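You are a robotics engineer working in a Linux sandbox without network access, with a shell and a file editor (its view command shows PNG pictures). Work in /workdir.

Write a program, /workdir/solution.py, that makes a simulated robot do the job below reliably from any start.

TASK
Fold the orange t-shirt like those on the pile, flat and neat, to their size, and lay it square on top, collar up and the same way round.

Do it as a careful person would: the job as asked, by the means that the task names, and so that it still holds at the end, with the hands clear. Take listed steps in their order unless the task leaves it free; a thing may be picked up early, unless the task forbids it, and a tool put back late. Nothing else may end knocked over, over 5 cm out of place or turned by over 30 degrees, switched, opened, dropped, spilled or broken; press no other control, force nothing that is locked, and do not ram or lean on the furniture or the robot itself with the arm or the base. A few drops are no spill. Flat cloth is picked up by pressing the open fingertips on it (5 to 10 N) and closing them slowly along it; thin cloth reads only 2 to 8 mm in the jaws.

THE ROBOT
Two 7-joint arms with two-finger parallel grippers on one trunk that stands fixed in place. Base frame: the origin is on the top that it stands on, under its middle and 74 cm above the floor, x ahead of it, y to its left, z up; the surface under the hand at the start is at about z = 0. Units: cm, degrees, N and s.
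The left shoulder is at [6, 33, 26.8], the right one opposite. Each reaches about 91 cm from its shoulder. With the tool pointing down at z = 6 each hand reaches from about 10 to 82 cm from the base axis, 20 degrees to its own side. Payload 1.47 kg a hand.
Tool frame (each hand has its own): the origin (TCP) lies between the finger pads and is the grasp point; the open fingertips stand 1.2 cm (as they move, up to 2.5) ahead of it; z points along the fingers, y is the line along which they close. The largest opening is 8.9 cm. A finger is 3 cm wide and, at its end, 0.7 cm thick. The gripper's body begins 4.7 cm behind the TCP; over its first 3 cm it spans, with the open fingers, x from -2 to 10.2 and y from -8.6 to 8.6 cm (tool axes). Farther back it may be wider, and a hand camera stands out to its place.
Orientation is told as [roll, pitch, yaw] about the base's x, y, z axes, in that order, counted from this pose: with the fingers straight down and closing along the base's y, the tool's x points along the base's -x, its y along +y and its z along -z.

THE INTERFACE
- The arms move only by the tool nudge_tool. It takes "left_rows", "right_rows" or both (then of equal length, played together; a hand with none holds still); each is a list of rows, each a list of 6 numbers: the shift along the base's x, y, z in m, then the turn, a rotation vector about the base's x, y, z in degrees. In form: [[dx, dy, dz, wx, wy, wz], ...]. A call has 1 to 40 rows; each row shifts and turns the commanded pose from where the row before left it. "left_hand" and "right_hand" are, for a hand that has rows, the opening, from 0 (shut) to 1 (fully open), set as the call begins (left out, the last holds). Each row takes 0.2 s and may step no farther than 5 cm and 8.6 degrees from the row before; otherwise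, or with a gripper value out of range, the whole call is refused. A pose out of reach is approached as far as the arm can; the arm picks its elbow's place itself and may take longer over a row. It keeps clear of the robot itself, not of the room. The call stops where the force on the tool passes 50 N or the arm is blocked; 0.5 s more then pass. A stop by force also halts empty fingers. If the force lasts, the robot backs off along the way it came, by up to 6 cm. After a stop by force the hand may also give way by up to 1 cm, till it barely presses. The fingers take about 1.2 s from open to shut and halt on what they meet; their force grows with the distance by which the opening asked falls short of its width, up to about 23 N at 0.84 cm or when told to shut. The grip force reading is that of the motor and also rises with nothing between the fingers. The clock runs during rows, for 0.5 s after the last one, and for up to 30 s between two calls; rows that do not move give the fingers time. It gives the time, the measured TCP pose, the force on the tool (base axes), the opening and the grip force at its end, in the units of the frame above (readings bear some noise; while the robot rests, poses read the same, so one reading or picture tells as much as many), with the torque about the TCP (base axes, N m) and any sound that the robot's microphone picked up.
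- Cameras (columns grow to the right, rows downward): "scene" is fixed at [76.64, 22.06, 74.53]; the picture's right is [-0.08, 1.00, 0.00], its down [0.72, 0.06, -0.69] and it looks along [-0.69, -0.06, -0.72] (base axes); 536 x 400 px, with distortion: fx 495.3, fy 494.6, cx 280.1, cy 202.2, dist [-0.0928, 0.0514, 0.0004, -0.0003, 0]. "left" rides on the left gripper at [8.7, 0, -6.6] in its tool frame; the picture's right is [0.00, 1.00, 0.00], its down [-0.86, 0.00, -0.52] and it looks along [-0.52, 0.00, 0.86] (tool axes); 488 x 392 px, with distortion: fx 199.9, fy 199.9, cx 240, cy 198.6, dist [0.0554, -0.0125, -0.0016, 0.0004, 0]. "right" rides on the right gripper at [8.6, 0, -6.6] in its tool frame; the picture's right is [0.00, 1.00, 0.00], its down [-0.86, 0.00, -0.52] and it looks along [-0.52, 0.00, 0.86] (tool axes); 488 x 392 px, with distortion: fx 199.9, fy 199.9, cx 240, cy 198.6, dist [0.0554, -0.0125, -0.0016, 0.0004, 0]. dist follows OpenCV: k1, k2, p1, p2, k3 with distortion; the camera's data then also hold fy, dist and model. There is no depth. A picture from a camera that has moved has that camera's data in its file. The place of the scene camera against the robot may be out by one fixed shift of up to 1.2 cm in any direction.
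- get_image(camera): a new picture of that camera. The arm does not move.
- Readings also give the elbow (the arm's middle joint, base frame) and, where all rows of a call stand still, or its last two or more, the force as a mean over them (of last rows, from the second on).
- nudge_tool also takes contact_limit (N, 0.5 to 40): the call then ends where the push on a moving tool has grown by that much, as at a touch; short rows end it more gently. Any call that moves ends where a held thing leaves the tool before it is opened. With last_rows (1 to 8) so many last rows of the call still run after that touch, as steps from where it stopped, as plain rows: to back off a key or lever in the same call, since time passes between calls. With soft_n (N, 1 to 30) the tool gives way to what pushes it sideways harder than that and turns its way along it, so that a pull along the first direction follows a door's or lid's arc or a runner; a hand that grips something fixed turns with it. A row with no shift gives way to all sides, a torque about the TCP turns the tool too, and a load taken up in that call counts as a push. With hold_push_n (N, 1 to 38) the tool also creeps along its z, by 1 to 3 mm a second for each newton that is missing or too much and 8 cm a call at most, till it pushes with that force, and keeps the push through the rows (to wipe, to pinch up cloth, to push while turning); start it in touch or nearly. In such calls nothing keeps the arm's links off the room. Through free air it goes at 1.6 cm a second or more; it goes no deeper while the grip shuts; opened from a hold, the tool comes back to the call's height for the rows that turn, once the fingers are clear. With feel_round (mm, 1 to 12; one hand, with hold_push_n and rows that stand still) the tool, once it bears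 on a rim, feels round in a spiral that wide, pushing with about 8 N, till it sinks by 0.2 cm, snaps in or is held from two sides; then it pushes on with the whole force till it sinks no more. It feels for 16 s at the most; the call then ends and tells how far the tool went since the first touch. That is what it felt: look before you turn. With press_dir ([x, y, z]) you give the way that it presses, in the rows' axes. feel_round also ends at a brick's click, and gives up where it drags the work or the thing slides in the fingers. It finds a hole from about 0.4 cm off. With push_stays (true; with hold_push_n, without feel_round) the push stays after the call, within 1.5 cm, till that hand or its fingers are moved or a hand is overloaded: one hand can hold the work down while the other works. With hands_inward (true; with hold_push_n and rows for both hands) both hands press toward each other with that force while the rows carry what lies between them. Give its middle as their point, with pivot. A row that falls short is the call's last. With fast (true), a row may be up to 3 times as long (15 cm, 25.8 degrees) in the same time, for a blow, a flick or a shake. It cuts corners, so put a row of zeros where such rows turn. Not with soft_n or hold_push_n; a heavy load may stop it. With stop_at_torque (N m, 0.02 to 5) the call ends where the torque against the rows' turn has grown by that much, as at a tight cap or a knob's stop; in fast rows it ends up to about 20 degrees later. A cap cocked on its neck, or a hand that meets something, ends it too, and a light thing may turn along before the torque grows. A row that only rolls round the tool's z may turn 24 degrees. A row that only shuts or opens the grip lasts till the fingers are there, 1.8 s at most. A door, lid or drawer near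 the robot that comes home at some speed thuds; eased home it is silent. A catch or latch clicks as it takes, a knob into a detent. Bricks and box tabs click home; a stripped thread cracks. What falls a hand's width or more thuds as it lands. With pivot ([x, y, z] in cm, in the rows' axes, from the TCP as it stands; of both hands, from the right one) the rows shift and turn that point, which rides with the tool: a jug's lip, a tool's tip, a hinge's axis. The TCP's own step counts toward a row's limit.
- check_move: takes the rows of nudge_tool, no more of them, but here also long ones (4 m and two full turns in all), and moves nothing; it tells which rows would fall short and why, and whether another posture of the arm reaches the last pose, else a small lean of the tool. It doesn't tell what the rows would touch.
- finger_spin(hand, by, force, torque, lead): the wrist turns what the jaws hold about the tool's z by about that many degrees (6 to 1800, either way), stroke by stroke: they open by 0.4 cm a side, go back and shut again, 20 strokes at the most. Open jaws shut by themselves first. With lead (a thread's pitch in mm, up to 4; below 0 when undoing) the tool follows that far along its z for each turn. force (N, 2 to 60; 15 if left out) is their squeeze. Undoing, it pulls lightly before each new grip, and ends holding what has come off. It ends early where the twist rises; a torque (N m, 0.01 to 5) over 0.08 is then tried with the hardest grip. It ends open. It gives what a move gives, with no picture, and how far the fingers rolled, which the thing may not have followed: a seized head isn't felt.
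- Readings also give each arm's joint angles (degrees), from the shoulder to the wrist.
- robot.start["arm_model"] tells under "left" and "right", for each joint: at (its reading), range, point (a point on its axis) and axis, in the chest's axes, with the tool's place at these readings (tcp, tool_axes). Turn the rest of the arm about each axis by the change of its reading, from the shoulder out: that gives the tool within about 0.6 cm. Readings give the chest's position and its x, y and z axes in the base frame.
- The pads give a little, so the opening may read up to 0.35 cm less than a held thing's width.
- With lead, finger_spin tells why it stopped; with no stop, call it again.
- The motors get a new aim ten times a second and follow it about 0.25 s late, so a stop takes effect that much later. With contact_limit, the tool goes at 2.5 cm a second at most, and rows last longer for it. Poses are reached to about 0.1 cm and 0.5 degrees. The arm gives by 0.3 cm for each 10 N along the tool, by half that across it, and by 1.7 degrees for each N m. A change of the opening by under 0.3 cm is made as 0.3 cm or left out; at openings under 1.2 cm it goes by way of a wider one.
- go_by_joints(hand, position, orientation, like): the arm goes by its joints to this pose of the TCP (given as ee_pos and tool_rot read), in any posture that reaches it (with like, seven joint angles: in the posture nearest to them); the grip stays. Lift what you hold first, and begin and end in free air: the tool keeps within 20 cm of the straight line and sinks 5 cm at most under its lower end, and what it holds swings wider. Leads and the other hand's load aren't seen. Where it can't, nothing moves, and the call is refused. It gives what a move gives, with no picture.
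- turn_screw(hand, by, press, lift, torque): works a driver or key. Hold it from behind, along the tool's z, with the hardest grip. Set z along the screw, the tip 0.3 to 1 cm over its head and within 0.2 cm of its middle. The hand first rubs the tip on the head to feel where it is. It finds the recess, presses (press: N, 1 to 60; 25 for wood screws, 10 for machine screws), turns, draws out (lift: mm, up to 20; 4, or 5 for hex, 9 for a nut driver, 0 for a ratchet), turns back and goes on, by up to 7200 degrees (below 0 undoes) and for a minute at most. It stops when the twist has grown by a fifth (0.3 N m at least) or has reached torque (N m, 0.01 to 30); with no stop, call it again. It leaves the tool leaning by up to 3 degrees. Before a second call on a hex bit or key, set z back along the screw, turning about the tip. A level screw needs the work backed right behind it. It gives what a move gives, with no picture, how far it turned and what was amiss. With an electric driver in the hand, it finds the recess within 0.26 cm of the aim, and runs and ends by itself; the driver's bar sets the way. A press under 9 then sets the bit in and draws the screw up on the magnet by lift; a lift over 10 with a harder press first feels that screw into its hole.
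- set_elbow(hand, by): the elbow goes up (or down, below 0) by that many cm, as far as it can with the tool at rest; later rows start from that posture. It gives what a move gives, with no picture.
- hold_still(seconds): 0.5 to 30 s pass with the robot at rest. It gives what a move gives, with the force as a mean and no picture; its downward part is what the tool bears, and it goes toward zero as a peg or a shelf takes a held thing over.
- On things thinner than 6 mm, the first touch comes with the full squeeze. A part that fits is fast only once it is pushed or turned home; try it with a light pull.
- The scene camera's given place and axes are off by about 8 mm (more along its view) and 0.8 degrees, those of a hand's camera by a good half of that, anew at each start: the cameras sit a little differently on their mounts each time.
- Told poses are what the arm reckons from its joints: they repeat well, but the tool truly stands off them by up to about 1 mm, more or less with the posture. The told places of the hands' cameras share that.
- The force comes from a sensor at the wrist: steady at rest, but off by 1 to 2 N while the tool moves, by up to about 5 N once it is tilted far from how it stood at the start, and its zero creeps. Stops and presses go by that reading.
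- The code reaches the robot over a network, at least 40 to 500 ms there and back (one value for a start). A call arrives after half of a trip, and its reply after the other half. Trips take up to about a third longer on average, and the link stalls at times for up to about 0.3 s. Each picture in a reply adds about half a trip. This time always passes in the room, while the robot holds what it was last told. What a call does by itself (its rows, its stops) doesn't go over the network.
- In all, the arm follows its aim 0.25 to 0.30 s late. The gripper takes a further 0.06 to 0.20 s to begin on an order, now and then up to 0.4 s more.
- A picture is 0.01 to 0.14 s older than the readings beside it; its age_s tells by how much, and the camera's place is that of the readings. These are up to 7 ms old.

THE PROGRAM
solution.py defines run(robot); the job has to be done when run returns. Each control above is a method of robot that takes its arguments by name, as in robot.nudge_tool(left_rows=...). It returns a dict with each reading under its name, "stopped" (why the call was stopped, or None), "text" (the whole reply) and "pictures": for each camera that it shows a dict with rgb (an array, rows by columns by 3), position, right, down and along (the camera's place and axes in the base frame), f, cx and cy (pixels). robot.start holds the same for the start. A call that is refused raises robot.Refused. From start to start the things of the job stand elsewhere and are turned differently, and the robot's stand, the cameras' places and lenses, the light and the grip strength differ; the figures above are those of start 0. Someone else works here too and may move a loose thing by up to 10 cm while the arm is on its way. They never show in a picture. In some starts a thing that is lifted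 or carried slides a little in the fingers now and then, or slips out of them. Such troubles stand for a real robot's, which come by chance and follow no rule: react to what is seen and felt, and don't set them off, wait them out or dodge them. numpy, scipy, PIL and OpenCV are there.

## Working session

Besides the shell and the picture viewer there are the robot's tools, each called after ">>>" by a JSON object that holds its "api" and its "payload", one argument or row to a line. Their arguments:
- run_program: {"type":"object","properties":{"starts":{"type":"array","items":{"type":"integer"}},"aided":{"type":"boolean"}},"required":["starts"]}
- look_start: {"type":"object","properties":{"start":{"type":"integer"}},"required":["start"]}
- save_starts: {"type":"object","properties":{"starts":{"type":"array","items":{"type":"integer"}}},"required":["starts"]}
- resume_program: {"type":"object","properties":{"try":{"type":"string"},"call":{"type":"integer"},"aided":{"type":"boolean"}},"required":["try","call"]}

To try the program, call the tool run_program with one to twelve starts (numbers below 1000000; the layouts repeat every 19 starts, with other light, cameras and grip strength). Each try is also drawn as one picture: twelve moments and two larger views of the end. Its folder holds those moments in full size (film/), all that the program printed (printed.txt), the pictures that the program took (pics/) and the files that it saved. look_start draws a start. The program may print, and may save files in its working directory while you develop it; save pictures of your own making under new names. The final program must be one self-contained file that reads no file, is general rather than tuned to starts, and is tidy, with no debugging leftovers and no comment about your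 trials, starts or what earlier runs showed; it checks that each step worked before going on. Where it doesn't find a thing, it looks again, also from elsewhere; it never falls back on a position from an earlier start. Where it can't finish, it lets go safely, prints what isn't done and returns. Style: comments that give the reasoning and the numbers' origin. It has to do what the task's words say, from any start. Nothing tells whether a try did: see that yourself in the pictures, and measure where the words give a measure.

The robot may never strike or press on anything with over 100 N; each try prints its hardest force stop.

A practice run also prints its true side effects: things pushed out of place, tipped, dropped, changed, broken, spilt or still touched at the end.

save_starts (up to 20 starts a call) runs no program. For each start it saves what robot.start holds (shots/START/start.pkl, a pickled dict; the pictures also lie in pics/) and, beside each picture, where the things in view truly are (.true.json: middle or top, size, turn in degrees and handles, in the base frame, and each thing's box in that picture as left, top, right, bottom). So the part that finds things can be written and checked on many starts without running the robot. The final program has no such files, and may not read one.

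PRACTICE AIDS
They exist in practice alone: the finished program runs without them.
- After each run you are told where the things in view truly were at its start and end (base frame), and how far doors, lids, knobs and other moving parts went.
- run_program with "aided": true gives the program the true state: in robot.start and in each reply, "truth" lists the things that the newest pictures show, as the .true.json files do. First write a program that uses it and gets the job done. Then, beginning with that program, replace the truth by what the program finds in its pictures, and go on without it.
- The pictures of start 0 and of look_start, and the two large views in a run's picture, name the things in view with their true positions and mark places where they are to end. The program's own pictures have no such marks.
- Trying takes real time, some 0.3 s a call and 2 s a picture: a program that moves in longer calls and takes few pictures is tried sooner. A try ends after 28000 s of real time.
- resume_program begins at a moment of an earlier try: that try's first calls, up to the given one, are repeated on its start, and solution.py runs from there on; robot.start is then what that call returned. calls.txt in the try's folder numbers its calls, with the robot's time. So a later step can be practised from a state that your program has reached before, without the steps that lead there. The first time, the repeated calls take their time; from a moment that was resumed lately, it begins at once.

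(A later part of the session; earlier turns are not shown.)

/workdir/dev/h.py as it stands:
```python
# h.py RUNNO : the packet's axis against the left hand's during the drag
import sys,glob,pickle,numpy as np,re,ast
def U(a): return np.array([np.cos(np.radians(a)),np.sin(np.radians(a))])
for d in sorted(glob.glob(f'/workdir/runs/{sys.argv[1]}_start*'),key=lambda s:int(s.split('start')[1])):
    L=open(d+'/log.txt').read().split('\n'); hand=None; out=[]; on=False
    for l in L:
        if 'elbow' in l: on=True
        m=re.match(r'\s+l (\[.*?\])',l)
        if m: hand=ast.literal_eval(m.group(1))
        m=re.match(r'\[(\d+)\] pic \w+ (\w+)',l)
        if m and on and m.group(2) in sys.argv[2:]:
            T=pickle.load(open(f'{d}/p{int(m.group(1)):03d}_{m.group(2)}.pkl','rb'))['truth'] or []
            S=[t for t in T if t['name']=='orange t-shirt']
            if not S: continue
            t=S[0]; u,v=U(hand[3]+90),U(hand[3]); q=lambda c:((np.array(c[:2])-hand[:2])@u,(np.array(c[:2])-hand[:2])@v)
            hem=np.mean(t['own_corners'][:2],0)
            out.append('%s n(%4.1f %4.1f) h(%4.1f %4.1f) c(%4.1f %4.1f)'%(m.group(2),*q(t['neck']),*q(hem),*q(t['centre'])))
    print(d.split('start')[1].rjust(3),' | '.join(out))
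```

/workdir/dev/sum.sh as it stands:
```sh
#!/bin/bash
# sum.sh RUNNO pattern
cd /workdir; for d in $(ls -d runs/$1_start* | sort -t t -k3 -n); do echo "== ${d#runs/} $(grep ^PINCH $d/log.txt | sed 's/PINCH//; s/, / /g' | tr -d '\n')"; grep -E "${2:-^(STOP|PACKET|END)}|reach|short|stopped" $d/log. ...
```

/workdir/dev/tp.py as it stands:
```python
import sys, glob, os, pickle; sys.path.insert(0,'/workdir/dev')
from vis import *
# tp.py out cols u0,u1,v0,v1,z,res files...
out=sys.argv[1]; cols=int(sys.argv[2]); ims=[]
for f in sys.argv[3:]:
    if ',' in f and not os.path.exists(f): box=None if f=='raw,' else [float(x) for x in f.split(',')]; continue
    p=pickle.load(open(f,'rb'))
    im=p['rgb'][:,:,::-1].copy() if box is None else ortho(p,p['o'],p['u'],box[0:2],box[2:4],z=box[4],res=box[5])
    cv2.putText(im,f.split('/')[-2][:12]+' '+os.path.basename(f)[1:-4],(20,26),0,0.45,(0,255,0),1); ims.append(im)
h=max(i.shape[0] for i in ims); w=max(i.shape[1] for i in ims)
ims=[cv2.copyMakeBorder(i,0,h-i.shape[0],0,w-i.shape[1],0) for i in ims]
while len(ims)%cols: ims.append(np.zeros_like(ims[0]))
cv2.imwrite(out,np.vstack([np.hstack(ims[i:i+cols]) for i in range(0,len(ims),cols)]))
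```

```bash
cd /workdir; for s in 116 122 131; do echo "=== $s"; grep -B7 -A14 -m1 TROUBLE runs/023_start$s/log.txt | cut -c1-190; n=$(grep -B12 -m1 TROUBLE runs/023_start$s/log.txt | grep -o '^\[[0-9]*\]' | tail -1 | tr -d '[]'); sed -n "$((n)),$((n+4))p" runs/023_start$s/calls.txt | cut -c1-250; done; echo ==== 128; tail -62 runs/023_start128/log.txt | head -42 | cut -c1-170; dev/sum.sh 023 '^(START|TWIST|STILL|END|PACKET top[35])'
```

```text
=== 116
[84] t=160.7 real=1199 {'hold_push_n': 8, 'left_rows': 2, 'left_hand': 0.0, 'right_rows': 2, 'right_hand': 0.0} 
     l [34.8, 20.4, 0.9, -130.1, -3.8, -4.7] F [-1.0, 0.5, 7.9] w 0.67 g 28.1 q [7, -3, 14, 158, 14, 27, 58]
     r [21.3, 13.6, 0.7, -130.0, 4.4, 4.6] F [-0.1, -1.3, 7.8] w 0.45 g 28.5 q [45, 22, 25, 128, -26, 27, 42]
[85] t=161.7 real=1247 {'left_rows': 1, 'right_rows': 1} 
     l [34.8, 20.4, 0.9, -130.1, -3.8, -4.7] F [-0.8, 0.4, 8.0] w 0.67 g 27.9 q [7, -3, 14, 158, 14, 27, 58]
     r [21.3, 13.6, 0.7, -130.0, 4.4, 4.6] F [-0.2, -1.4, 7.7] w 0.45 g 27.7 q [45, 22, 25, 128, -26, 27, 42]
PINCH [0.67, 0.45]
TROUBLE a move was refused (the controller broke the call off; the robot may have moved)
[86] t=170.6 real=1804 {'left_rows': 1, 'right_rows': 1} 
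     l [54.1, 23.0, 11.1, -130.0, -5.9, -6.9] F [-0.3, -0.4, -0.1] w 0.64 g 27.7 q [1, 14, 7, 114, 7, 56, 54]
     r [40.1, 15.5, 11.0, -130.0, 5.7, 7.0] F [-0.1, 0.2, -0.1] w 0.38 g 27.9 q [33, 23, 23, 106, -14, 43, 14]
[87] t=172.4 real=1845 {'left_rows': 1, 'left_hand': 5.0, 'right_rows': 1, 'right_hand': 5.0} 
     l [54.1, 23.0, 11.1, -129.9, -5.9, -6.9] F [-0.4, -0.3, 0.0] w 4.96 g 0.1 q [1, 14, 7, 114, 7, 56, 54]
     r [40.1, 15.5, 11.0, -130.0, 5.7, 7.0] F [-0.4, 0.1, 0.1] w 5.06 g 0.0 q [33, 24, 23, 106, -14, 43, 14]
[88] t=174.7 real=1849 {'left_rows': 4, 'right_rows': 4} 
     l [64.0, 22.6, 13.0, -130.1, 0.0, -0.1] F [-0.4, -0.2, 0.1] w 4.96 g 0.0 q [5, 26, 5, 93, -2, 59, 61]
     r [42.5, 5.7, 13.0, -129.9, 0.2, 0.2] F [0.0, 0.1, -0.2] w 5.06 g 0.0 q [25, 17, 23, 109, -8, 55, 2]
[89] t=175.8 real=1851 {'left_rows': 1, 'right_rows': 1} 
     l [64.0, 22.6, 13.0, -130.1, 0.0, -0.1] F [-0.2, 0.0, -0.2] w 4.96 g 0.0 q [5, 26, 5, 93, -2, 59, 61]
     r [42.5, 5.7, 13.0, -129.9, 0.2, 0.2] F [-0.1, -0.2, -0.2] w 5.06 g 0.1 q [25, 17, 23, 109, -8, 55, 2]
[90] t=178.9 real=1854 {'left_rows': 8, 'left_hand': 8.9, 'right_rows': 8, 'right_hand': 8.9} 
     l [52.0, 44.0, 20.1, -130.1, 0.0, -0.1] F [-0.2, -0.2, -0.2] w 8.83 g 0.0 q [-9, 0, -3, 116, 0, 62, 36]
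85 161.7 s nudge_tool
86 170.6 s nudge_tool
87 172.4 s nudge_tool
88 174.7 s nudge_tool
89 175.8 s nudge_tool
=== 122
[84] t=174.0 real=1045 {'hold_push_n': 8, 'left_rows': 2, 'left_hand': 0.0, 'right_rows': 2, 'right_hand': 0.0} 
     l [40.0, 19.5, 0.8, -134.2, -4.5, -4.6] F [-2.3, 1.2, 8.2] w 0.7 g 27.0 q [9, 5, 9, 147, 10, 29, 56]
     r [30.4, 9.5, 0.9, -134.2, 4.5, 5.0] F [-0.2, 1.2, 8.4] w 0.59 g 27.2 q [37, 20, 21, 130, -20, 25, 30]
[85] t=175.1 real=1103 {'left_rows': 1, 'right_rows': 1} 
     l [40.0, 19.5, 0.8, -134.2, -4.5, -4.6] F [-2.4, 1.2, 8.5] w 0.7 g 26.9 q [9, 5, 9, 147, 10, 29, 56]
     r [30.4, 9.5, 0.9, -134.2, 4.5, 5.0] F [-0.1, 1.3, 8.3] w 0.59 g 26.7 q [37, 20, 21, 130, -20, 25, 30]
PINCH [0.7, 0.59]
TROUBLE a move was refused (the controller broke the call off; the robot may have moved)
[86] t=185.4 real=1702 {'left_rows': 1, 'right_rows': 1} 
     l [51.2, 28.6, 7.3, -134.3, -5.9, -6.4] F [-1.3, -1.0, -0.1] w 0.7 g 26.6 q [0, 11, 3, 124, 8, 49, 42]
     r [41.3, 17.5, 7.0, -134.5, 6.0, 5.9] F [0.9, 1.0, 0.0] w 0.47 g 27.3 q [39, 31, 18, 100, -16, 41, 20]
[87] t=187.4 real=1780 {'left_rows': 1, 'left_hand': 5.0, 'right_rows': 1, 'right_hand': 5.0} 
     l [51.2, 28.6, 7.3, -134.2, -5.8, -6.5] F [-0.5, 0.0, 0.1] w 4.99 g 0.1 q [0, 11, 3, 124, 8, 49, 42]
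     r [41.3, 17.6, 7.0, -134.5, 6.0, 6.0] F [-0.1, -0.1, -0.3] w 4.99 g 0.2 q [39, 31, 18, 100, -16, 41, 20]
[88] t=189.1 real=1782 {'left_rows': 4, 'right_rows': 4} 
     l [61.1, 27.0, 13.0, -134.1, -0.4, -0.0] F [-0.3, 0.8, -0.1] w 4.99 g 0.0 q [4, 20, 2, 102, -1, 57, 52]
     r [42.5, 7.6, 13.0, -134.5, -0.1, -0.0] F [0.1, -0.1, -0.1] w 4.99 g 0.1 q [29, 19, 20, 105, -8, 56, 8]
[89] t=190.3 real=1784 {'left_rows': 1, 'right_rows': 1} 
     l [61.1, 27.0, 13.0, -134.1, -0.3, -0.0] F [-0.5, 0.7, 0.0] w 4.99 g 0.1 q [4, 20, 2, 102, 0, 57, 52]
     r [42.5, 7.6, 13.0, -134.5, -0.1, -0.1] F [0.1, -0.1, -0.1] w 4.99 g 0.0 q [29, 19, 20, 105, -8, 56, 8]
[90] t=192.6 real=1787 {'left_rows': 6, 'left_hand': 8.9, 'right_rows': 6, 'right_hand': 8.9} 
     l [51.9, 44.0, 20.1, -134.1, 0.2, 0.1] F [-0.2, 0.2, 0.1] w 8.89 g 0.0 q [-7, 0, -5, 116, 0, 62, 32]
85 175.1 s nudge_tool
86 185.4 s nudge_tool
87 187.4 s nudge_tool
88 189.1 s nudge_tool
89 190.3 s nudge_tool
=== 131
[84] t=149.1 real=915 {'hold_push_n': 8, 'left_rows': 2, 'left_hand': 0.0, 'right_rows': 2, 'right_hand': 0.0} 
     l [35.9, 22.0, 0.8, -125.7, -3.5, -5.2] F [-1.0, 1.0, 7.7] w 0.6 g 23.0 q [8, -2, 9, 157, 14, 26, 59]
     r [27.5, 10.7, 0.9, -125.9, 3.5, 5.6] F [-1.4, 1.3, 7.7] w 0.57 g 22.8 q [36, 21, 26, 130, -22, 25, 26]
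[85] t=150.1 real=953 {'left_rows': 1, 'right_rows': 1} 
     l [35.9, 22.0, 0.8, -125.7, -3.5, -5.1] F [-1.1, 0.8, 7.7] w 0.6 g 22.6 q [8, -2, 9, 157, 14, 26, 59]
     r [27.5, 10.7, 0.9, -125.9, 3.5, 5.6] F [-1.4, 1.3, 7.8] w 0.57 g 23.3 q [36, 21, 26, 130, -22, 25, 26]
PINCH [0.6, 0.57]
TROUBLE a move was refused (the controller broke the call off; the robot may have moved)
[86] t=159.9 real=1516 {'left_rows': 1, 'right_rows': 1} 
     l [42.7, 29.5, 6.7, -126.0, -5.3, -7.4] F [-0.5, -1.0, -0.4] w 0.57 g 23.5 q [0, -1, 2, 143, 10, 44, 47]
     r [34.6, 17.3, 6.6, -126.1, 5.4, 6.7] F [0.5, 1.3, 0.3] w 0.47 g 23.2 q [38, 26, 24, 110, -19, 37, 20]
[87] t=161.7 real=1575 {'left_rows': 1, 'left_hand': 5.0, 'right_rows': 1, 'right_hand': 5.0} 
     l [42.7, 29.5, 6.7, -126.0, -5.4, -7.4] F [0.0, -0.2, -0.2] w 4.97 g 0.0 q [0, -1, 2, 143, 10, 44, 47]
     r [34.6, 17.3, 6.5, -126.1, 5.4, 6.7] F [-0.2, 0.5, 0.3] w 4.99 g 0.0 q [38, 26, 24, 110, -19, 37, 20]
[88] t=163.4 real=1578 {'left_rows': 4, 'right_rows': 4} 
     l [52.7, 29.4, 13.0, -126.0, 0.0, -0.1] F [0.0, 0.0, 0.1] w 4.97 g 0.0 q [0, 4, 3, 123, 0, 51, 58]
     r [37.2, 7.7, 13.0, -126.1, 0.0, 0.0] F [0.0, 0.1, -0.1] w 4.99 g 0.0 q [27, 14, 27, 113, -7, 54, 4]
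[89] t=164.3 real=1579 {'left_rows': 1, 'right_rows': 1} 
     l [52.7, 29.5, 13.0, -125.9, 0.1, -0.2] F [-0.2, -0.2, -0.2] w 4.97 g 0.1 q [0, 4, 3, 124, 0, 51, 58]
     r [37.2, 7.7, 13.0, -126.0, 0.0, 0.0] F [0.3, 0.0, 0.0] w 4.99 g 0.1 q [27, 14, 27, 113, -7, 54, 4]
[90] t=166.1 real=1582 {'left_rows': 5, 'left_hand': 8.9, 'right_rows': 5, 'right_hand': 8.9} 
     l [52.0, 43.9, 20.0, -126.0, -0.2, 0.1] F [0.1, -0.3, 0.0] w 8.89 g 0.0 q [-8, 1, -5, 116, 0, 63, 40]
85 150.1 s nudge_tool
86 159.9 s nudge_tool
87 161.7 s nudge_tool
88 163.4 s nudge_tool
89 164.3 s nudge_tool
==== 128
[103] pic right ref
[104] t=174.0 real=1278 {'left_rows': 8, 'left_hand': 8.9} 
     l [42.7, 18.7, 21.0, -134.9, 10.6, 10.5] F [-0.1, 0.2, -0.2] w 8.88 g 0.0 q [14, -19, 13, 136, -11, 57, 78]
[105] pic left top5
PACKET top5 [44.52, 20.46] 317.55 size 18.93 20.71 fill 0.91 print [-0.57, -0.38] 28.940000534057617
[106] t=175.7 real=1282 {'left_rows': 4, 'left_hand': 3.6} 
     l [37.9, 26.6, 8.0, -132.5, -0.3, -0.0] F [0.0, -0.2, -0.3] w 3.63 g 0.1 q [11, -15, 0, 155, 0, 40, 58]
[107] t=176.5 real=1283 {'left_rows': 1, 'left_hand': 3.6} 
     l [37.9, 26.5, 4.6, -132.5, -0.1, 0.1] F [0.2, 0.2, -0.2] w 3.63 g 0.0 q [11, -10, 0, 157, 0, 32, 59]
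[108] pic left hover
share left 0.62
[109] t=177.4 real=1290 {'left_rows': 1} 
     l [37.9, 26.6, 2.6, -132.5, 0.1, 0.1] F [0.1, 0.0, -0.1] w 3.63 g 0.1 q [11, -6, 0, 158, 0, 27, 59]
[110] t=180.1 real=1339 {'hold_push_n': 8, 'left_rows': 10} 
     l [38.1, 26.4, 0.5, -132.6, 0.5, -0.2] F [-0.5, -1.1, 6.5] w 3.68 g 0.7 q [10, -1, 0, 158, 0, 22, 58]
[111] t=181.7 real=1396 {'hold_push_n': 8, 'left_rows': 2, 'left_hand': 0.0} 
     l [38.2, 26.4, 0.5, -132.6, 0.7, 0.0] F [0.6, -1.4, 8.4] w 0.53 g 20.3 q [10, -1, 0, 158, 0, 22, 59]
[112] t=182.5 real=1422 {'left_rows': 1} 
     l [38.2, 26.4, 0.5, -132.6, 0.7, 0.0] F [0.6, -1.4, 8.5] w 0.53 g 20.7 q [10, -1, 0, 158, 0, 22, 59]
PINCH [0.53]
[113] t=187.8 real=1593 {'left_rows': 23} 
     l [50.0, 68.1, 7.5, -210.6, 0.1, 0.6] F [0.0, -0.1, -0.6] w 0.44 g 21.2 q [-18, 27, -22, 104, 13, 50, -77]
[114] pic left wayL
TWIST 15.68 -8.53 10.65 1.06
[115] pic right way
[116] t=191.3 real=1705 {'left_rows': 12} 
     l [54.0, 51.6, 12.1, -300.5, -0.3, 0.2] F [0.1, 0.4, -0.5] w 0.44 g 21.1 q [-16, 13, -4, 113, 0, 52, -142]
[117] pic right edge
STILL [0.02, 0.1]
[118] pic left edgeL
[119] t=196.2 real=1839 {'left_rows': 16} 
     l [71.5, 39.9, 8.2, -299.9, 0.3, 0.1] F [-0.1, 0.7, 0.3] w 0.44 g 20.6 q [-4, 44, -2, 73, 1, 62, -126]
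[120] pic left laidL
[121] t=198.0 real=1888 {'left_rows': 1, 'left_hand': 5.0} 
     l [71.4, 40.0, 8.2, -299.9, 0.3, 0.1] F [-0.4, 0.5, 0.1] w 4.97 g 0.1 q [-4, 44, -2, 73, 1, 62, -126]
[122] t=199.2 real=1919 {'left_rows': 3} 
     l [72.2, 39.5, 10.2, -299.9, 0.3, 0.1] F [0.2, 0.4, -0.7] w 4.99 g 0.0 q [-4, 44, -1, 69, 1, 66, -126]
[123] t=200.2 real=1937 {'right_rows': 2, 'right_hand': 8.9} 
     r [58.0, 4.0, 30.0, -109.8, 20.5, 56.5] F [0.7, -0.3, -0.8] w 8.88 g 0.1 q [0, 5, 26, 115, 76, 35, -101]
[124] t=201.3 real=1959 {'left_rows': 2} 
     l [72.2, 39.5, 16.0, -299.9, 0.3, 0.1] F [0.0, 0.3, -0.5] w 4.99 g 0.1 q [-4, 42, -1, 63, 1, 74, -126]
[125] t=202.2 real=1975 {'hand': 'left'} 
== 023_start114  [0.4 0.24] [0.4 0.4] [0.53 0.44] [0.55 0.64] [0.4]
START 7 [37.67, 39.03, 30.0]
PACKET top3 [24.57, 21.29] 140.37 size 18.39 19.32 fill 0.93 print [-0.25, -0.05] 0.0
PACKET top5 [42.56, 23.5] 317.07 size 19.18 20.95 fill 0.89 print [-0.74, -0.08] 29.170000076293945
TWIST 16.24 -8.82 11.08 1.13
STILL [-0.08, 0.19]
END overhang [1.39, 1.31] shift [1.53, -0.44] height 2.57
== 023_start116  [0.35 0.48] [0.48 0.35] [0.32 0.45] [0.67 0.45]
START 5 [42.24, 48.19, 29.58]
PACKET top3 [24.21, 20.15] 139.89 size 18.23 19.47 fill 0.92 print [-0.34, 0.07] 0.0
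PACKET top5 [48.57, 19.06] 321.83 size 21.44 25.07 fill 0.65 print [4.4, -1.79] 26.709999084472656
PACKET top5 [48.57, 19.1] 321.98 size 21.41 25.04 fill 0.65 print [4.44, -1.72] 26.81999969482422
PACKET top5 [48.58, 19.1] 321.89 size 21.4 25.07 fill 0.65 print [4.43, -1.73] 26.670000076293945
== 023_start118  [0.23 0.23] [0.51 0.35] [0.27 0.35] [0.62 0.66] [0.35]
START 11 [41.58, 48.77, 26.72]
PACKET top3 [25.68, 18.92] 129.05 size 18.5 19.37 fill 0.94 print [-0.24, -0.1] 0.0
PACKET top5 [41.15, 15.52] 309.16 size 18.88 20.74 fill 0.9 print [-0.7, -0.14] 28.059999465942383
TWIST 16.82 -7.38 11.62 2.12
STILL [0.06, 0.03]
END overhang [1.4, 0.53] shift [1.41, 0.22] height 2.44
== 023_start120  [0.3 0.34] [0.61 0.27] [0.42 0.34] [0.42 0.65] [0.42]
START 9 [39.38, 50.54, 31.11]
PACKET top3 [22.58, 19.65] 137.46 size 18.91 20.15 fill 0.87 print [-0.81, 0.19] 0.0
PACKET top5 [39.86, 18.79] 315.2 size 19.15 20.78 fill 0.87 print [-1.21, -0.47] 32.119998931884766
TWIST 16.2 -8.69 10.84 1.07
STILL [-0.07, 0.12]
END overhang [1.5, 0.36] shift [0.58, -0.02] height 2.94
== 023_start122  [0.51 0.35] [0.23 0.27] [0.35 0.31] [0.7 0.59] [0.39]
START 4 [45.59, 44.96, 28.53]
PACKET top3 [29.23, 20.04] 135.69 size 18.79 19.94 fill 0.91 print [-0.33, 0.03] 0.0
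PACKET top5 [50.01, 20.1] 318.78 size 19.61 21.14 fill 0.9 print [-0.01, -0.54] 29.43000030517578
TWIST 16.56 -9.27 10.17 0.45
STILL [-0.08, 0.21]
END overhang [1.13, 0.39] shift [1.87, -0.29] height 3.26
== 023_start123  [0.24 0.36] [0.28 0.28] [0.28 0.32] [0.68 0.56] [0.44]
START 6 [39.65, 43.22, 28.57]
PACKET top3 [26.77, 18.03] 136.98 size 18.66 19.42 fill 0.92 print [-0.39, -0.07] 0.0
PACKET top5 [44.4, 19.21] 317.69 size 19.42 21.22 fill 0.91 print [-0.74, -0.42] 33.02000045776367
TWIST 16.44 -8.54 12.05 1.75
STILL [0.05, -0.26]
END overhang [0.98, 0.9] shift [1.59, -0.41] height 2.93
== 023_start124  [0.44 0.4] [0.48 0.28] [0.32 0.52] [0.56 0.68] [0.72]
START 5 [42.39, 50.78, 28.01]
PACKET top3 [27.43, 19.7] 139.46 size 19.29 19.52 fill 0.93 print [-0.23, 0.09] 0.0
PACKET top5 [43.9, 19.78] 317.86 size 19.2 20.95 fill 0.91 print [-0.73, -0.36] 28.34000015258789
TWIST 15.72 -9.39 10.53 0.57
STILL [-0.06, 0.22]
END overhang [0.59, -0.01] shift [0.67, -0.8] height 3.73
== 023_start125  [0.53 0.36] [0.41 0.41] [0.32 0.41] [0.65 0.68] [0.41]
START 5 [42.0, 46.16, 29.67]
PACKET top3 [24.72, 20.96] 137.63 size 18.87 20.02 fill 0.92 print [-0.24, -0.14] 0.0
PACKET top5 [41.28, 20.8] 318.19 size 19.63 20.28 fill 0.89 print [-0.65, -0.04] 29.100000381469727
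TWIST 15.77 -8.57 12.13 1.78
STILL [0.02, 0.05]
END overhang [0.78, 0.1] shift [0.53, -0.36] height 3.39
== 023_start127  [0.24 0.4] [0.32 0.24] [0.36 0.28] [0.28 0.72] [0.68]
START 0 [38.25, 49.69, 29.16]
PACKET top3 [22.91, 18.75] 133.62 size 18.65 19.72 fill 0.9 print [-0.32, 0.17] 0.0
PACKET top5 [37.48, 14.54] 309.78 size 19.24 20.77 fill 0.92 print [-0.33, -0.1] 28.5
TWIST 16.67 -7.99 11.55 1.78
STILL [0.01, 0.19]
END overhang [0.56, 0.05] shift [1.29, 0.71] height 3.36
== 023_start128  [0.32 0.39] [0.53 0.37] [0.39 0.37] [0.55 0.53] [0.53]
START 11 [41.68, 48.67, 24.6]
PACKET top3 [25.1, 19.03] 135.82 size 18.57 19.46 fill 0.92 print [-0.27, 0.13] 0.0
PACKET top5 [44.52, 20.46] 317.55 size 18.93 20.71 fill 0.91 print [-0.57, -0.38] 28.940000534057617
TWIST 15.68 -8.53 10.65 1.06
STILL [0.02, 0.1]
END overhang [5.23, 1.03] shift [-3.89, -1.52] height 3.23
== 023_start131  [0.23 0.23] [0.47 0.39] [0.36 0.44] [0.6 0.57] [0.39]
START 9 [39.52, 46.13, 33.6]
PACKET top3 [25.07, 21.02] 144.04 size 18.47 19.62 fill 0.91 print [-0.41, -0.0] 0.0
PACKET top5 [42.31, 20.51] 323.16 size 19.4 21.01 fill 0.91 print [-0.35, -0.26] 32.380001068115234
TWIST 16.13 -8.79 10.17 0.69
STILL [-0.12, 0.1]
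END overhang [1.62, 0.75] shift [1.82, 0.04] height 2.71
== 023_start132  [0.31 0.37] [0.41 0.31] [0.37 0.37] [0.31 0.54] [0.51]
START 5 [42.6, 47.88, 27.7]
PACKET top3 [25.03, 19.46] 137.01 size 18.77 19.29 fill 0.94 print [-0.25, 0.08] 0.0
PACKET top5 [43.97, 20.37] 312.97 size 18.95 21.22 fill 0.91 print [-0.95, -0.39] 31.489999771118164
TWIST 15.73 -9.39 11.56 1.08
STILL [0.05, -0.08]
END overhang [0.52, 0.55] shift [0.65, 0.22] height 3.12
```

```bash
cd /workdir && python dev/tp.py tmp/a.png 4 -16,16,-16,16,7.5,0.11 $(ls runs/023_start*/*_end.pkl); python dev/g.py 023 end; python dev/h.py 023 hover wayL edgeL laidL
```

```text
 114 end   a 124 c ( -0.3  -0.1) neck ( 10.0  -0.9) hem (  7.8  -6.0) (  8.8   4.8) cor (  7.8 -10.2) (  9.8   7.8) ( -9.3  -8.0) ( -7.9   8.0) top 9.5
 118 end   a 109 c ( -0.3   0.1) neck ( 10.1   0.2) hem (  7.8  -4.6) (  8.5   3.9) cor (  8.6  -8.9) (  9.6   8.6) ( -8.8  -7.7) ( -8.3   8.6) top 9.7
 120 end   a 104 c ( -0.6   0.4) neck (  9.8   1.4) hem (  9.1  -2.4) (  8.4   5.2) cor (  9.3  -7.6) (  8.1   8.7) ( -8.5  -8.1) ( -9.1   9.0) top 9.6
 122 end   a 125 c ( -0.3   0.5) neck ( 10.5   0.5) hem (  7.4  -2.7) (  6.8   3.2) cor (  9.8  -7.5) (  9.9   8.3) ( -8.3  -7.4) ( -8.9   8.4) top 10.0
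 123 end   a 147 c ( -0.4   0.5) neck ( 10.1   0.6) hem (  7.4  -1.7) (  7.4   7.9) cor (  9.1  -8.3) (  9.8   7.6) ( -9.0  -7.5) ( -8.3   8.3) top 9.9
 124 end   a 116 c ( -1.7   0.1) neck (  9.0  -0.5) hem (  7.3  -4.5) (  7.5   3.6) cor (  7.9  -8.6) (  8.3   7.4) ( -8.7  -6.3) ( -9.6   8.1) top 10.1
 125 end   a 108 c ( -0.5   0.6) neck (  9.4   0.5) hem (  9.9  -3.2) (  8.5   4.9) cor (  8.3  -8.3) (  8.4   8.6) ( -6.9  -7.6) ( -8.4   8.4) top 10.1
 127 end   a-193 c ( -0.4   0.4) neck (  9.4   2.1) hem (  8.1  -4.1) (  7.7   5.4) cor (  9.2  -7.3) (  8.7   8.0) ( -8.6  -7.8) ( -8.6   9.0) top 9.8
 128 end   a 146 c ( -5.6  -0.4) neck (  3.7  -1.9) hem (  3.6  -5.1) (  3.3   2.8) cor (  3.0 -10.0) (  4.6   6.4) (-13.4  -5.0) (-12.3   7.6) top 9.7
 131 end   a 143 c ( -0.2   0.2) neck ( 10.4  -0.5) hem (  7.5  -4.3) (  7.8   5.2) cor (  8.8  -9.5) ( 10.6   7.6) ( -9.1  -8.1) ( -8.9   8.3) top 9.3
 132 end   a 128 c ( -0.9   0.5) neck (  9.0   2.1) hem (  7.4  -2.1) (  7.7   5.0) cor (  9.3  -6.3) (  7.8   9.4) ( -8.9  -7.9) ( -9.6   8.0) top 10.3
114 
116 
118 
120 
122 
123 
124 
125 
127 
128 
131 
132 
```

View /workdir/tmp/a.png

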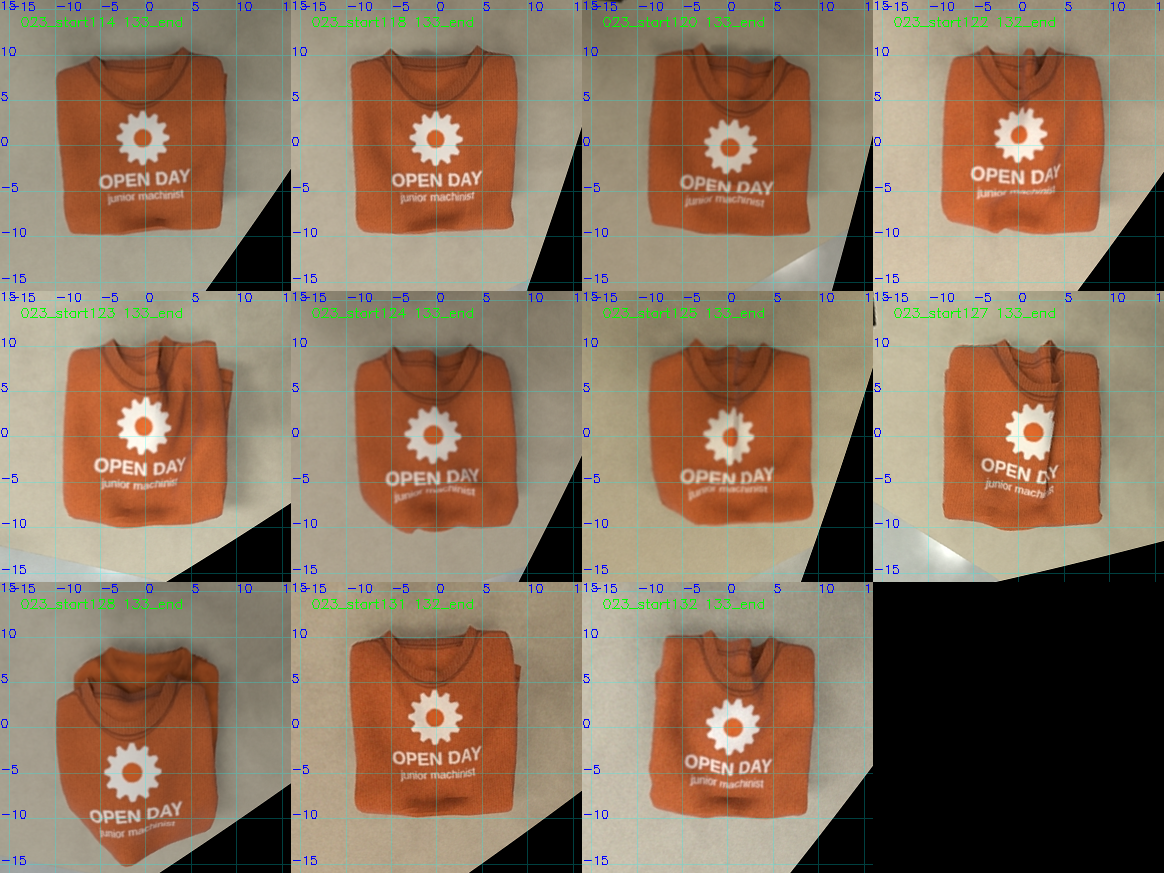

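```bash
cd /workdir && cat > dev/dur.py <<'E'
import sys,glob,re
for d in sorted(glob.glob(f'/workdir/runs/{sys.argv[1]}_start*')):
    L=re.findall(r'\[(\d+)\] t=(\S+) real=(\d+) (.*)',open(d+'/log.txt').read())
    D=sorted([(int(b[2])-int(a[2]),int(b[0]),round(float(b[1])-float(a[1]),1)) for a,b in zip(L,L[1:])])[::-1][:5]
    print(d.split('start')[1],D,L[-1][2] if L else '')
E
python dev/dur.py 023; python dev/dur.py 022; sed -i "s/if 'elbow' in l: on=True/if 'elbow' in l or 'top5' in l: on=True/" dev/h.py; python dev/h.py 023 hover wayL edgeL laidL; python dev/tp.py tmp/b.png 6 raw, $(for s in 114 122 127 125 123 128; do ls runs/023_start$s/*_wayL.pkl runs/023_start$s/*_edgeL.pkl runs/023_start$s/*_laidL.pkl; done); python - <<'E'
import cv2
im=cv2.imread('/workdir/tmp/b.png'); cv2.imwrite('/workdir/tmp/b.png',cv2.resize(im,None,fx=0.66,fy=0.66,interpolation=cv2.INTER_AREA))
E
tail -22 runs/023_start128/log.txt | cut -c1-170
```

```text
114 [(274, 86, 8.7), (193, 113, 7.0), (125, 119, 5.1), (97, 51, 3.5), (95, 116, 3.6)] 2070
116 [(557, 86, 8.9), (129, 84, 2.5), (125, 34, 4.4), (107, 32, 6.0), (101, 68, 5.1)] 1994
118 [(230, 113, 7.4), (221, 86, 8.7), (122, 116, 3.6), (118, 119, 4.5), (97, 49, 5.9)] 1963
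120 [(255, 86, 8.9), (224, 113, 7.2), (146, 116, 5.1), (121, 119, 5.8), (114, 111, 2.7)] 2188
122 [(599, 86, 10.3), (134, 112, 7.2), (103, 68, 5.2), (100, 34, 3.8), (82, 49, 6.1)] 2287
123 [(225, 86, 8.7), (157, 113, 5.2), (130, 119, 4.3), (105, 116, 3.5), (92, 49, 5.9)] 1833
124 [(262, 86, 8.7), (221, 113, 6.8), (119, 119, 4.1), (113, 34, 3.5), (104, 116, 3.6)] 2123
125 [(282, 86, 9.5), (211, 113, 7.0), (106, 119, 4.0), (102, 51, 3.5), (99, 116, 3.4)] 2038
127 [(233, 111, 6.0), (224, 86, 8.8), (157, 113, 5.2), (121, 119, 4.9), (106, 116, 4.2)] 2116
128 [(232, 86, 8.7), (171, 113, 5.3), (134, 119, 4.9), (112, 116, 3.5), (89, 49, 5.8)] 2010
131 [(563, 86, 9.8), (137, 112, 5.3), (129, 51, 3.6), (87, 115, 3.9), (84, 118, 4.8)] 2150
132 [(243, 86, 8.8), (185, 113, 7.0), (99, 68, 5.0), (99, 34, 3.6), (94, 116, 3.9)] 2140
1 [(182, 49, 3.4), (154, 47, 5.8), (145, 34, 3.9), (140, 81, 8.7), (132, 98, 7.5)] 1833
12 [(122, 65, 4.9), (118, 47, 6.0), (114, 32, 6.0), (106, 102, 4.4), (98, 81, 6.2)] 1808
13 [(290, 81, 8.6), (171, 49, 3.6), (170, 34, 4.5), (150, 47, 5.8), (72, 65, 4.8)] 1934
15 [(164, 81, 8.8), (154, 49, 3.6), (133, 47, 6.0), (96, 34, 3.6), (92, 98, 5.2)] 1882
16 [(203, 49, 3.6), (149, 81, 8.7), (141, 98, 5.3), (123, 34, 3.4), (96, 65, 5.5)] 1864
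18 [(160, 34, 3.5), (140, 81, 8.8), (140, 49, 3.5), (127, 98, 6.9), (125, 47, 5.9)] 1861
3 [(229, 81, 8.8), (155, 49, 3.6), (132, 34, 4.3), (129, 47, 5.9), (114, 32, 5.9)] 1944
5 [(231, 81, 8.9), (164, 34, 3.7), (134, 49, 3.8), (102, 98, 7.3), (93, 65, 5.1)] 1961
6 [(155, 81, 9.0), (150, 47, 6.0), (147, 34, 4.0), (132, 98, 7.5), (125, 32, 6.1)] 1934
7 [(208, 49, 3.7), (159, 81, 8.9), (153, 34, 3.7), (97, 98, 5.5), (73, 65, 4.9)] 1899
8 [] 
9 [(210, 49, 3.5), (153, 81, 8.7), (135, 34, 3.5), (106, 65, 4.7), (72, 98, 5.8)] 1809
114 hover n(18.7 -0.4) h(16.1  0.0) c( 8.1  0.0) | wayL n(15.8  0.4) h(13.1  0.7) c( 5.7  0.3) | edgeL n(11.2  1.4) h( 8.0  1.9) c( 2.3  1.1) | laidL n(18.1  0.4) h(16.4  0.5) c( 7.8  0.4)
116 
118 hover n(18.3 -0.6) h(15.5 -0.4) c( 7.6 -0.4) | wayL n(15.7  1.6) h(12.9  1.3) c( 5.4  0.6) | edgeL n(11.2  3.1) h( 7.5  3.3) c( 2.4  1.7) | laidL n(18.1  2.3) h(16.3  1.6) c( 7.8  0.9)
120 hover n(18.0  0.3) h(14.8  0.7) c( 7.6 -0.2) | wayL n(14.9  1.9) h(13.4  1.6) c( 5.2  0.2) | edgeL n(11.1  3.6) h( 8.1  4.0) c( 2.5  2.1) | laidL n(17.7  2.4) h(16.8  2.4) c( 7.5  0.8)
122 hover n(18.9 -0.6) h(15.1  1.1) c( 7.9 -0.3) | wayL n(16.1 -0.3) h(11.7  1.4) c( 5.1 -0.0) | edgeL n(11.6  1.1) h( 5.0  4.6) c( 2.3  2.0) | laidL n(18.6  1.1) h(15.2  0.8) c( 7.7  0.7)
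123 hover n(18.9 -0.2) h(15.4  1.7) c( 8.1 -0.2) | wayL n(15.7  0.6) h(11.9  2.6) c( 5.3  0.3) | edgeL n(11.0  2.0) h( 3.7  5.9) c( 2.1  2.1) | laidL n(18.1  2.6) h(15.2  4.6) c( 7.8  1.1)
124 hover n(18.5  0.2) h(15.9  0.3) c( 7.7 -0.2) | wayL n(14.9  0.2) h(12.1  0.2) c( 4.7 -0.3) | edgeL n(11.2  1.0) h( 6.2  2.8) c( 2.1  1.1) | laidL n(17.3  0.1) h(15.7 -0.2) c( 6.5  0.1)
125 hover n(17.8  0.2) h(10.1 -0.3) c( 7.7 -0.3) | wayL n(15.3  1.3) h( 7.7  0.7) c( 5.4  0.4) | edgeL n(11.2  3.7) h( 4.1  7.0) c( 1.9  2.6) | laidL n(17.2  2.3) h(17.1  2.6) c( 7.5  1.3)
127 hover n(18.6  0.5) h(15.8  0.1) c( 8.0 -0.2) | wayL n(15.3  2.4) h(12.7  1.4) c( 5.4  0.5) | edgeL n(11.2  4.8) h( 6.6  4.1) c( 2.2  2.2) | laidL n(17.3  3.9) h(16.0  2.2) c( 7.7  1.1)
128 hover n(18.3 -0.2) h(15.5  1.0) c( 7.7 -0.2) | wayL n(14.9  0.7) h(11.8  1.5) c( 4.7  0.0) | edgeL n(11.0  1.8) h( 5.6  3.9) c( 1.8  1.8) | laidL n(15.9  0.1) h(15.6  0.7) c( 6.6  0.7)
131 hover n(18.8 -0.6) h(15.4  0.5) c( 8.0 -0.3) | wayL n(15.6  0.1) h(12.0  1.0) c( 5.3  0.1) | edgeL n(11.7  0.6) h( 6.8  3.6) c( 2.7  1.7) | laidL n(18.7  0.1) h(15.8  0.9) c( 7.9  0.3)
132 hover n(18.5  0.3) h(16.2  0.9) c( 8.0 -0.2) | wayL n(15.1  0.2) h(13.0  0.9) c( 5.3 -0.2) | edgeL n(10.6  2.5) h( 5.4  4.4) c( 1.8  1.8) | laidL n(17.1  3.0) h(15.8  2.3) c( 7.4  0.9)
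     l [72.2, 39.5, 16.0, -299.9, 0.3, 0.1] F [0.0, 0.3, -0.5] w 4.99 g 0.1 q [-4, 42, -1, 63, 1, 74, -126]
[125] t=202.2 real=1975 {'hand': 'left'} 
     l [72.2, 39.6, 16.0, -299.9, 0.3, 0.1] F [0.0, 0.6, -0.2] w 4.99 g 0.0 q [-4, 42, -1, 63, 1, 74, -126]
[126] t=209.1 real=1989 {'left_rows': 28, 'left_hand': 8.9} 
     l [64.8, 38.3, 26.9, -90.0, 0.1, 15.1] F [0.1, 0.3, 0.0] w 8.88 g 0.0 q [30, 27, -39, 77, 2, 78, 83]
[127] pic left pile2
[128] t=210.9 real=1994 {'left_rows': 5, 'left_hand': 8.9} 
     l [52.4, 37.4, 22.9, -90.2, 0.2, 15.2] F [0.1, 0.2, 0.0] w 8.88 g 0.0 q [43, -2, -40, 115, -17, 67, 99]
[129] pic left pile2
[130] t=212.8 real=1997 {'left_rows': 5, 'left_hand': 8.9} 
     l [66.5, 37.6, 23.0, -89.7, -0.2, 14.7] F [0.3, 0.3, -0.4] w 8.88 g 0.1 q [28, 31, -37, 78, 4, 75, 84]
[131] pic left pile2
PILE [66.94, 41.74] 56.08 size 17.21 22.95 top 9.23 print [-2.79, -0.61]
END overhang [5.23, 1.03] shift [-3.89, -1.52] height 3.23
[132] t=216.1 real=2003 {'left_rows': 12, 'left_hand': 8.9} 
     l [58.7, 44.4, 25.0, -179.9, 15.2, -0.1] F [0.0, 0.3, -0.2] w 8.88 g 0.1 q [19, 0, -32, 114, 4, 51, -15]
[133] pic left end
[134] t=217.8 real=2007 {'right_rows': 5, 'right_hand': 8.9} 
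     r [60.0, 14.1, 13.0, -100.2, 12.5, 71.3] F [0.8, -0.3, -0.9] w 8.88 g 0.0 q [5, 41, 29, 99, 96, 37, -140]
[135] pic right side
[136] t=219.4 real=2010 {'right_rows': 4, 'right_hand': 8.9} 
     r [58.0, 3.9, 25.9, -110.2, 20.7, 56.1] F [0.4, -0.3, -0.9] w 8.88 g 0.0 q [1, 9, 26, 117, 82, 33, -108]
```

View /workdir/tmp/b.png

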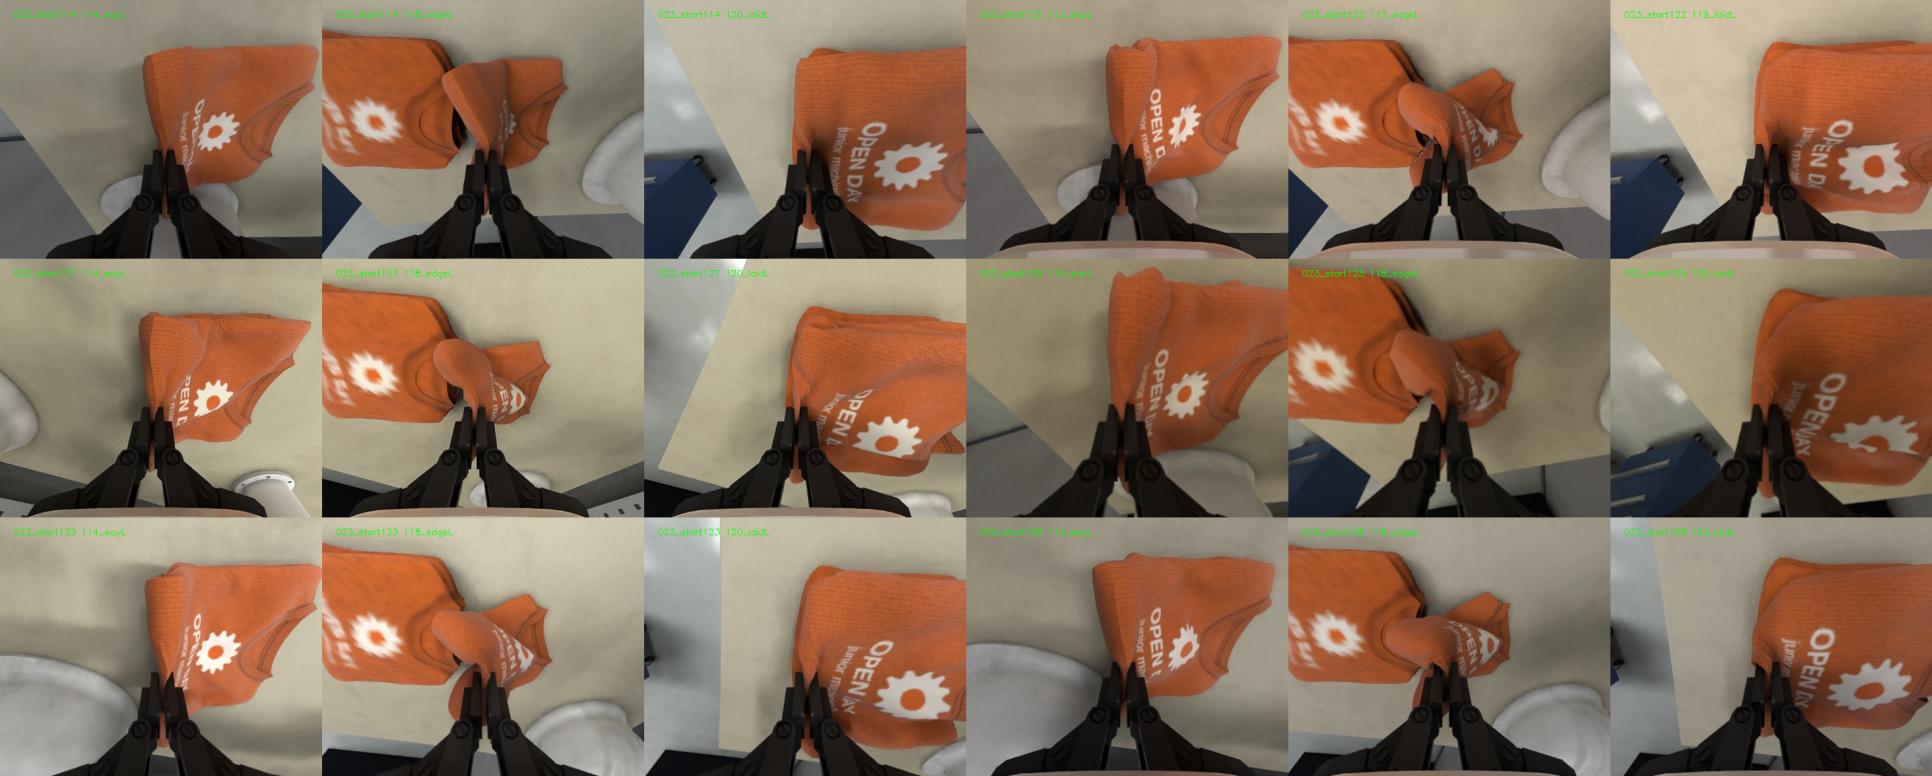

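```bash
cd /workdir && cat dev/crop.py; python dev/tp.py tmp/b.png 4 raw, runs/023_start128/*_laidL.pkl runs/023_start124/*_laidL.pkl runs/023_start118/*_laidL.pkl runs/023_start128/*_wayL.pkl runs/023_start128/*_side.pkl runs/023_start124/*_side.pkl runs/023_start118/*_side.pkl runs/023_start114/*_side.pkl; for s in 114 118 120 122 123 124 125 127 128 131 132; do echo $s $(grep -A12 "pic left laidL" runs/023_start$s/log.txt | grep '^     l' | head -4 | sed 's/.* F \(\[[^]]*\]\).*/\1/'); done; ls runs/023_start128/film
```

```text
import sys, os, pickle, cv2, numpy as np
out=sys.argv[1]; cols=int(sys.argv[2]); x0,x1,y0,y1,sc=[float(v) for v in sys.argv[3].split(',')]; ims=[]
for f in sys.argv[4:]:
    p=pickle.load(open(f,'rb')); im=p['rgb'][int(y0):int(y1),int(x0):int(x1),::-1]
    im=cv2.resize(im,None,fx=sc,fy=sc,interpolation=cv2.INTER_CUBIC)
    cv2.putText(im,f.split('/')[-2][4:]+' '+os.path.basename(f)[1:-4],(3,14),0,0.45,(0,255,0),1); ims.append(im)
while len(ims)%cols: ims.append(np.zeros_like(ims[0]))
cv2.imwrite(out,np.vstack([np.hstack(ims[i:i+cols]) for i in range(0,len(ims),cols)]))
114 [-0.1, 0.2, 0.3] [-0.1, 0.1, 0.3] [-0.4, 0.0, 0.3] [0.2, 0.2, 0.6]
118 [-0.5, 0.7, -0.2] [-0.6, 0.2, -0.9] [-0.7, 0.7, -0.7] [-0.1, 0.1, -0.3]
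120 [0.1, -0.1, -0.2] [-0.1, 0.2, -0.1] [-0.1, 0.0, 0.3] [-0.1, 0.0, 0.1]
122 [0.0, 0.5, 0.2] [-0.3, 0.5, -0.4] [-0.7, 1.0, -0.6] [0.1, 0.4, 0.1]
123 [-0.4, 0.1, -0.3] [0.0, -0.1, -0.4] [0.0, 0.1, -0.4] [0.1, -0.1, -0.4]
124 [0.9, 0.6, -0.1] [0.6, 0.7, -0.5] [0.2, 0.7, -0.7] [0.6, 0.5, -0.2]
125 [0.2, -0.4, 0.2] [0.0, -0.5, 0.0] [-0.1, -0.6, -0.1] [0.3, -0.3, -0.1]
127 [0.3, -0.1, -0.1] [0.4, -0.1, -0.2] [0.3, 0.2, -0.7] [0.3, 0.0, -0.1]
128 [-0.4, 0.5, 0.1] [0.2, 0.4, -0.7] [0.0, 0.3, -0.5] [0.0, 0.6, -0.2]
131 [0.0, -0.2, -0.1] [0.0, -0.2, 0.0] [0.1, 0.0, -0.3] [-0.1, -0.1, 0.0]
132 [-0.3, -0.3, 0.2] [-0.1, -0.3, -0.4] [-0.3, -0.6, -0.1] [-0.4, -0.4, -0.2]
00_0s.png
01_21s.png
02_34s.png
03_54s.png
04_71s.png
05_84s.png
06_104s.png
07_117s.png
08_142s.png
09_168s.png
10_188s.png
11_219s.png
```

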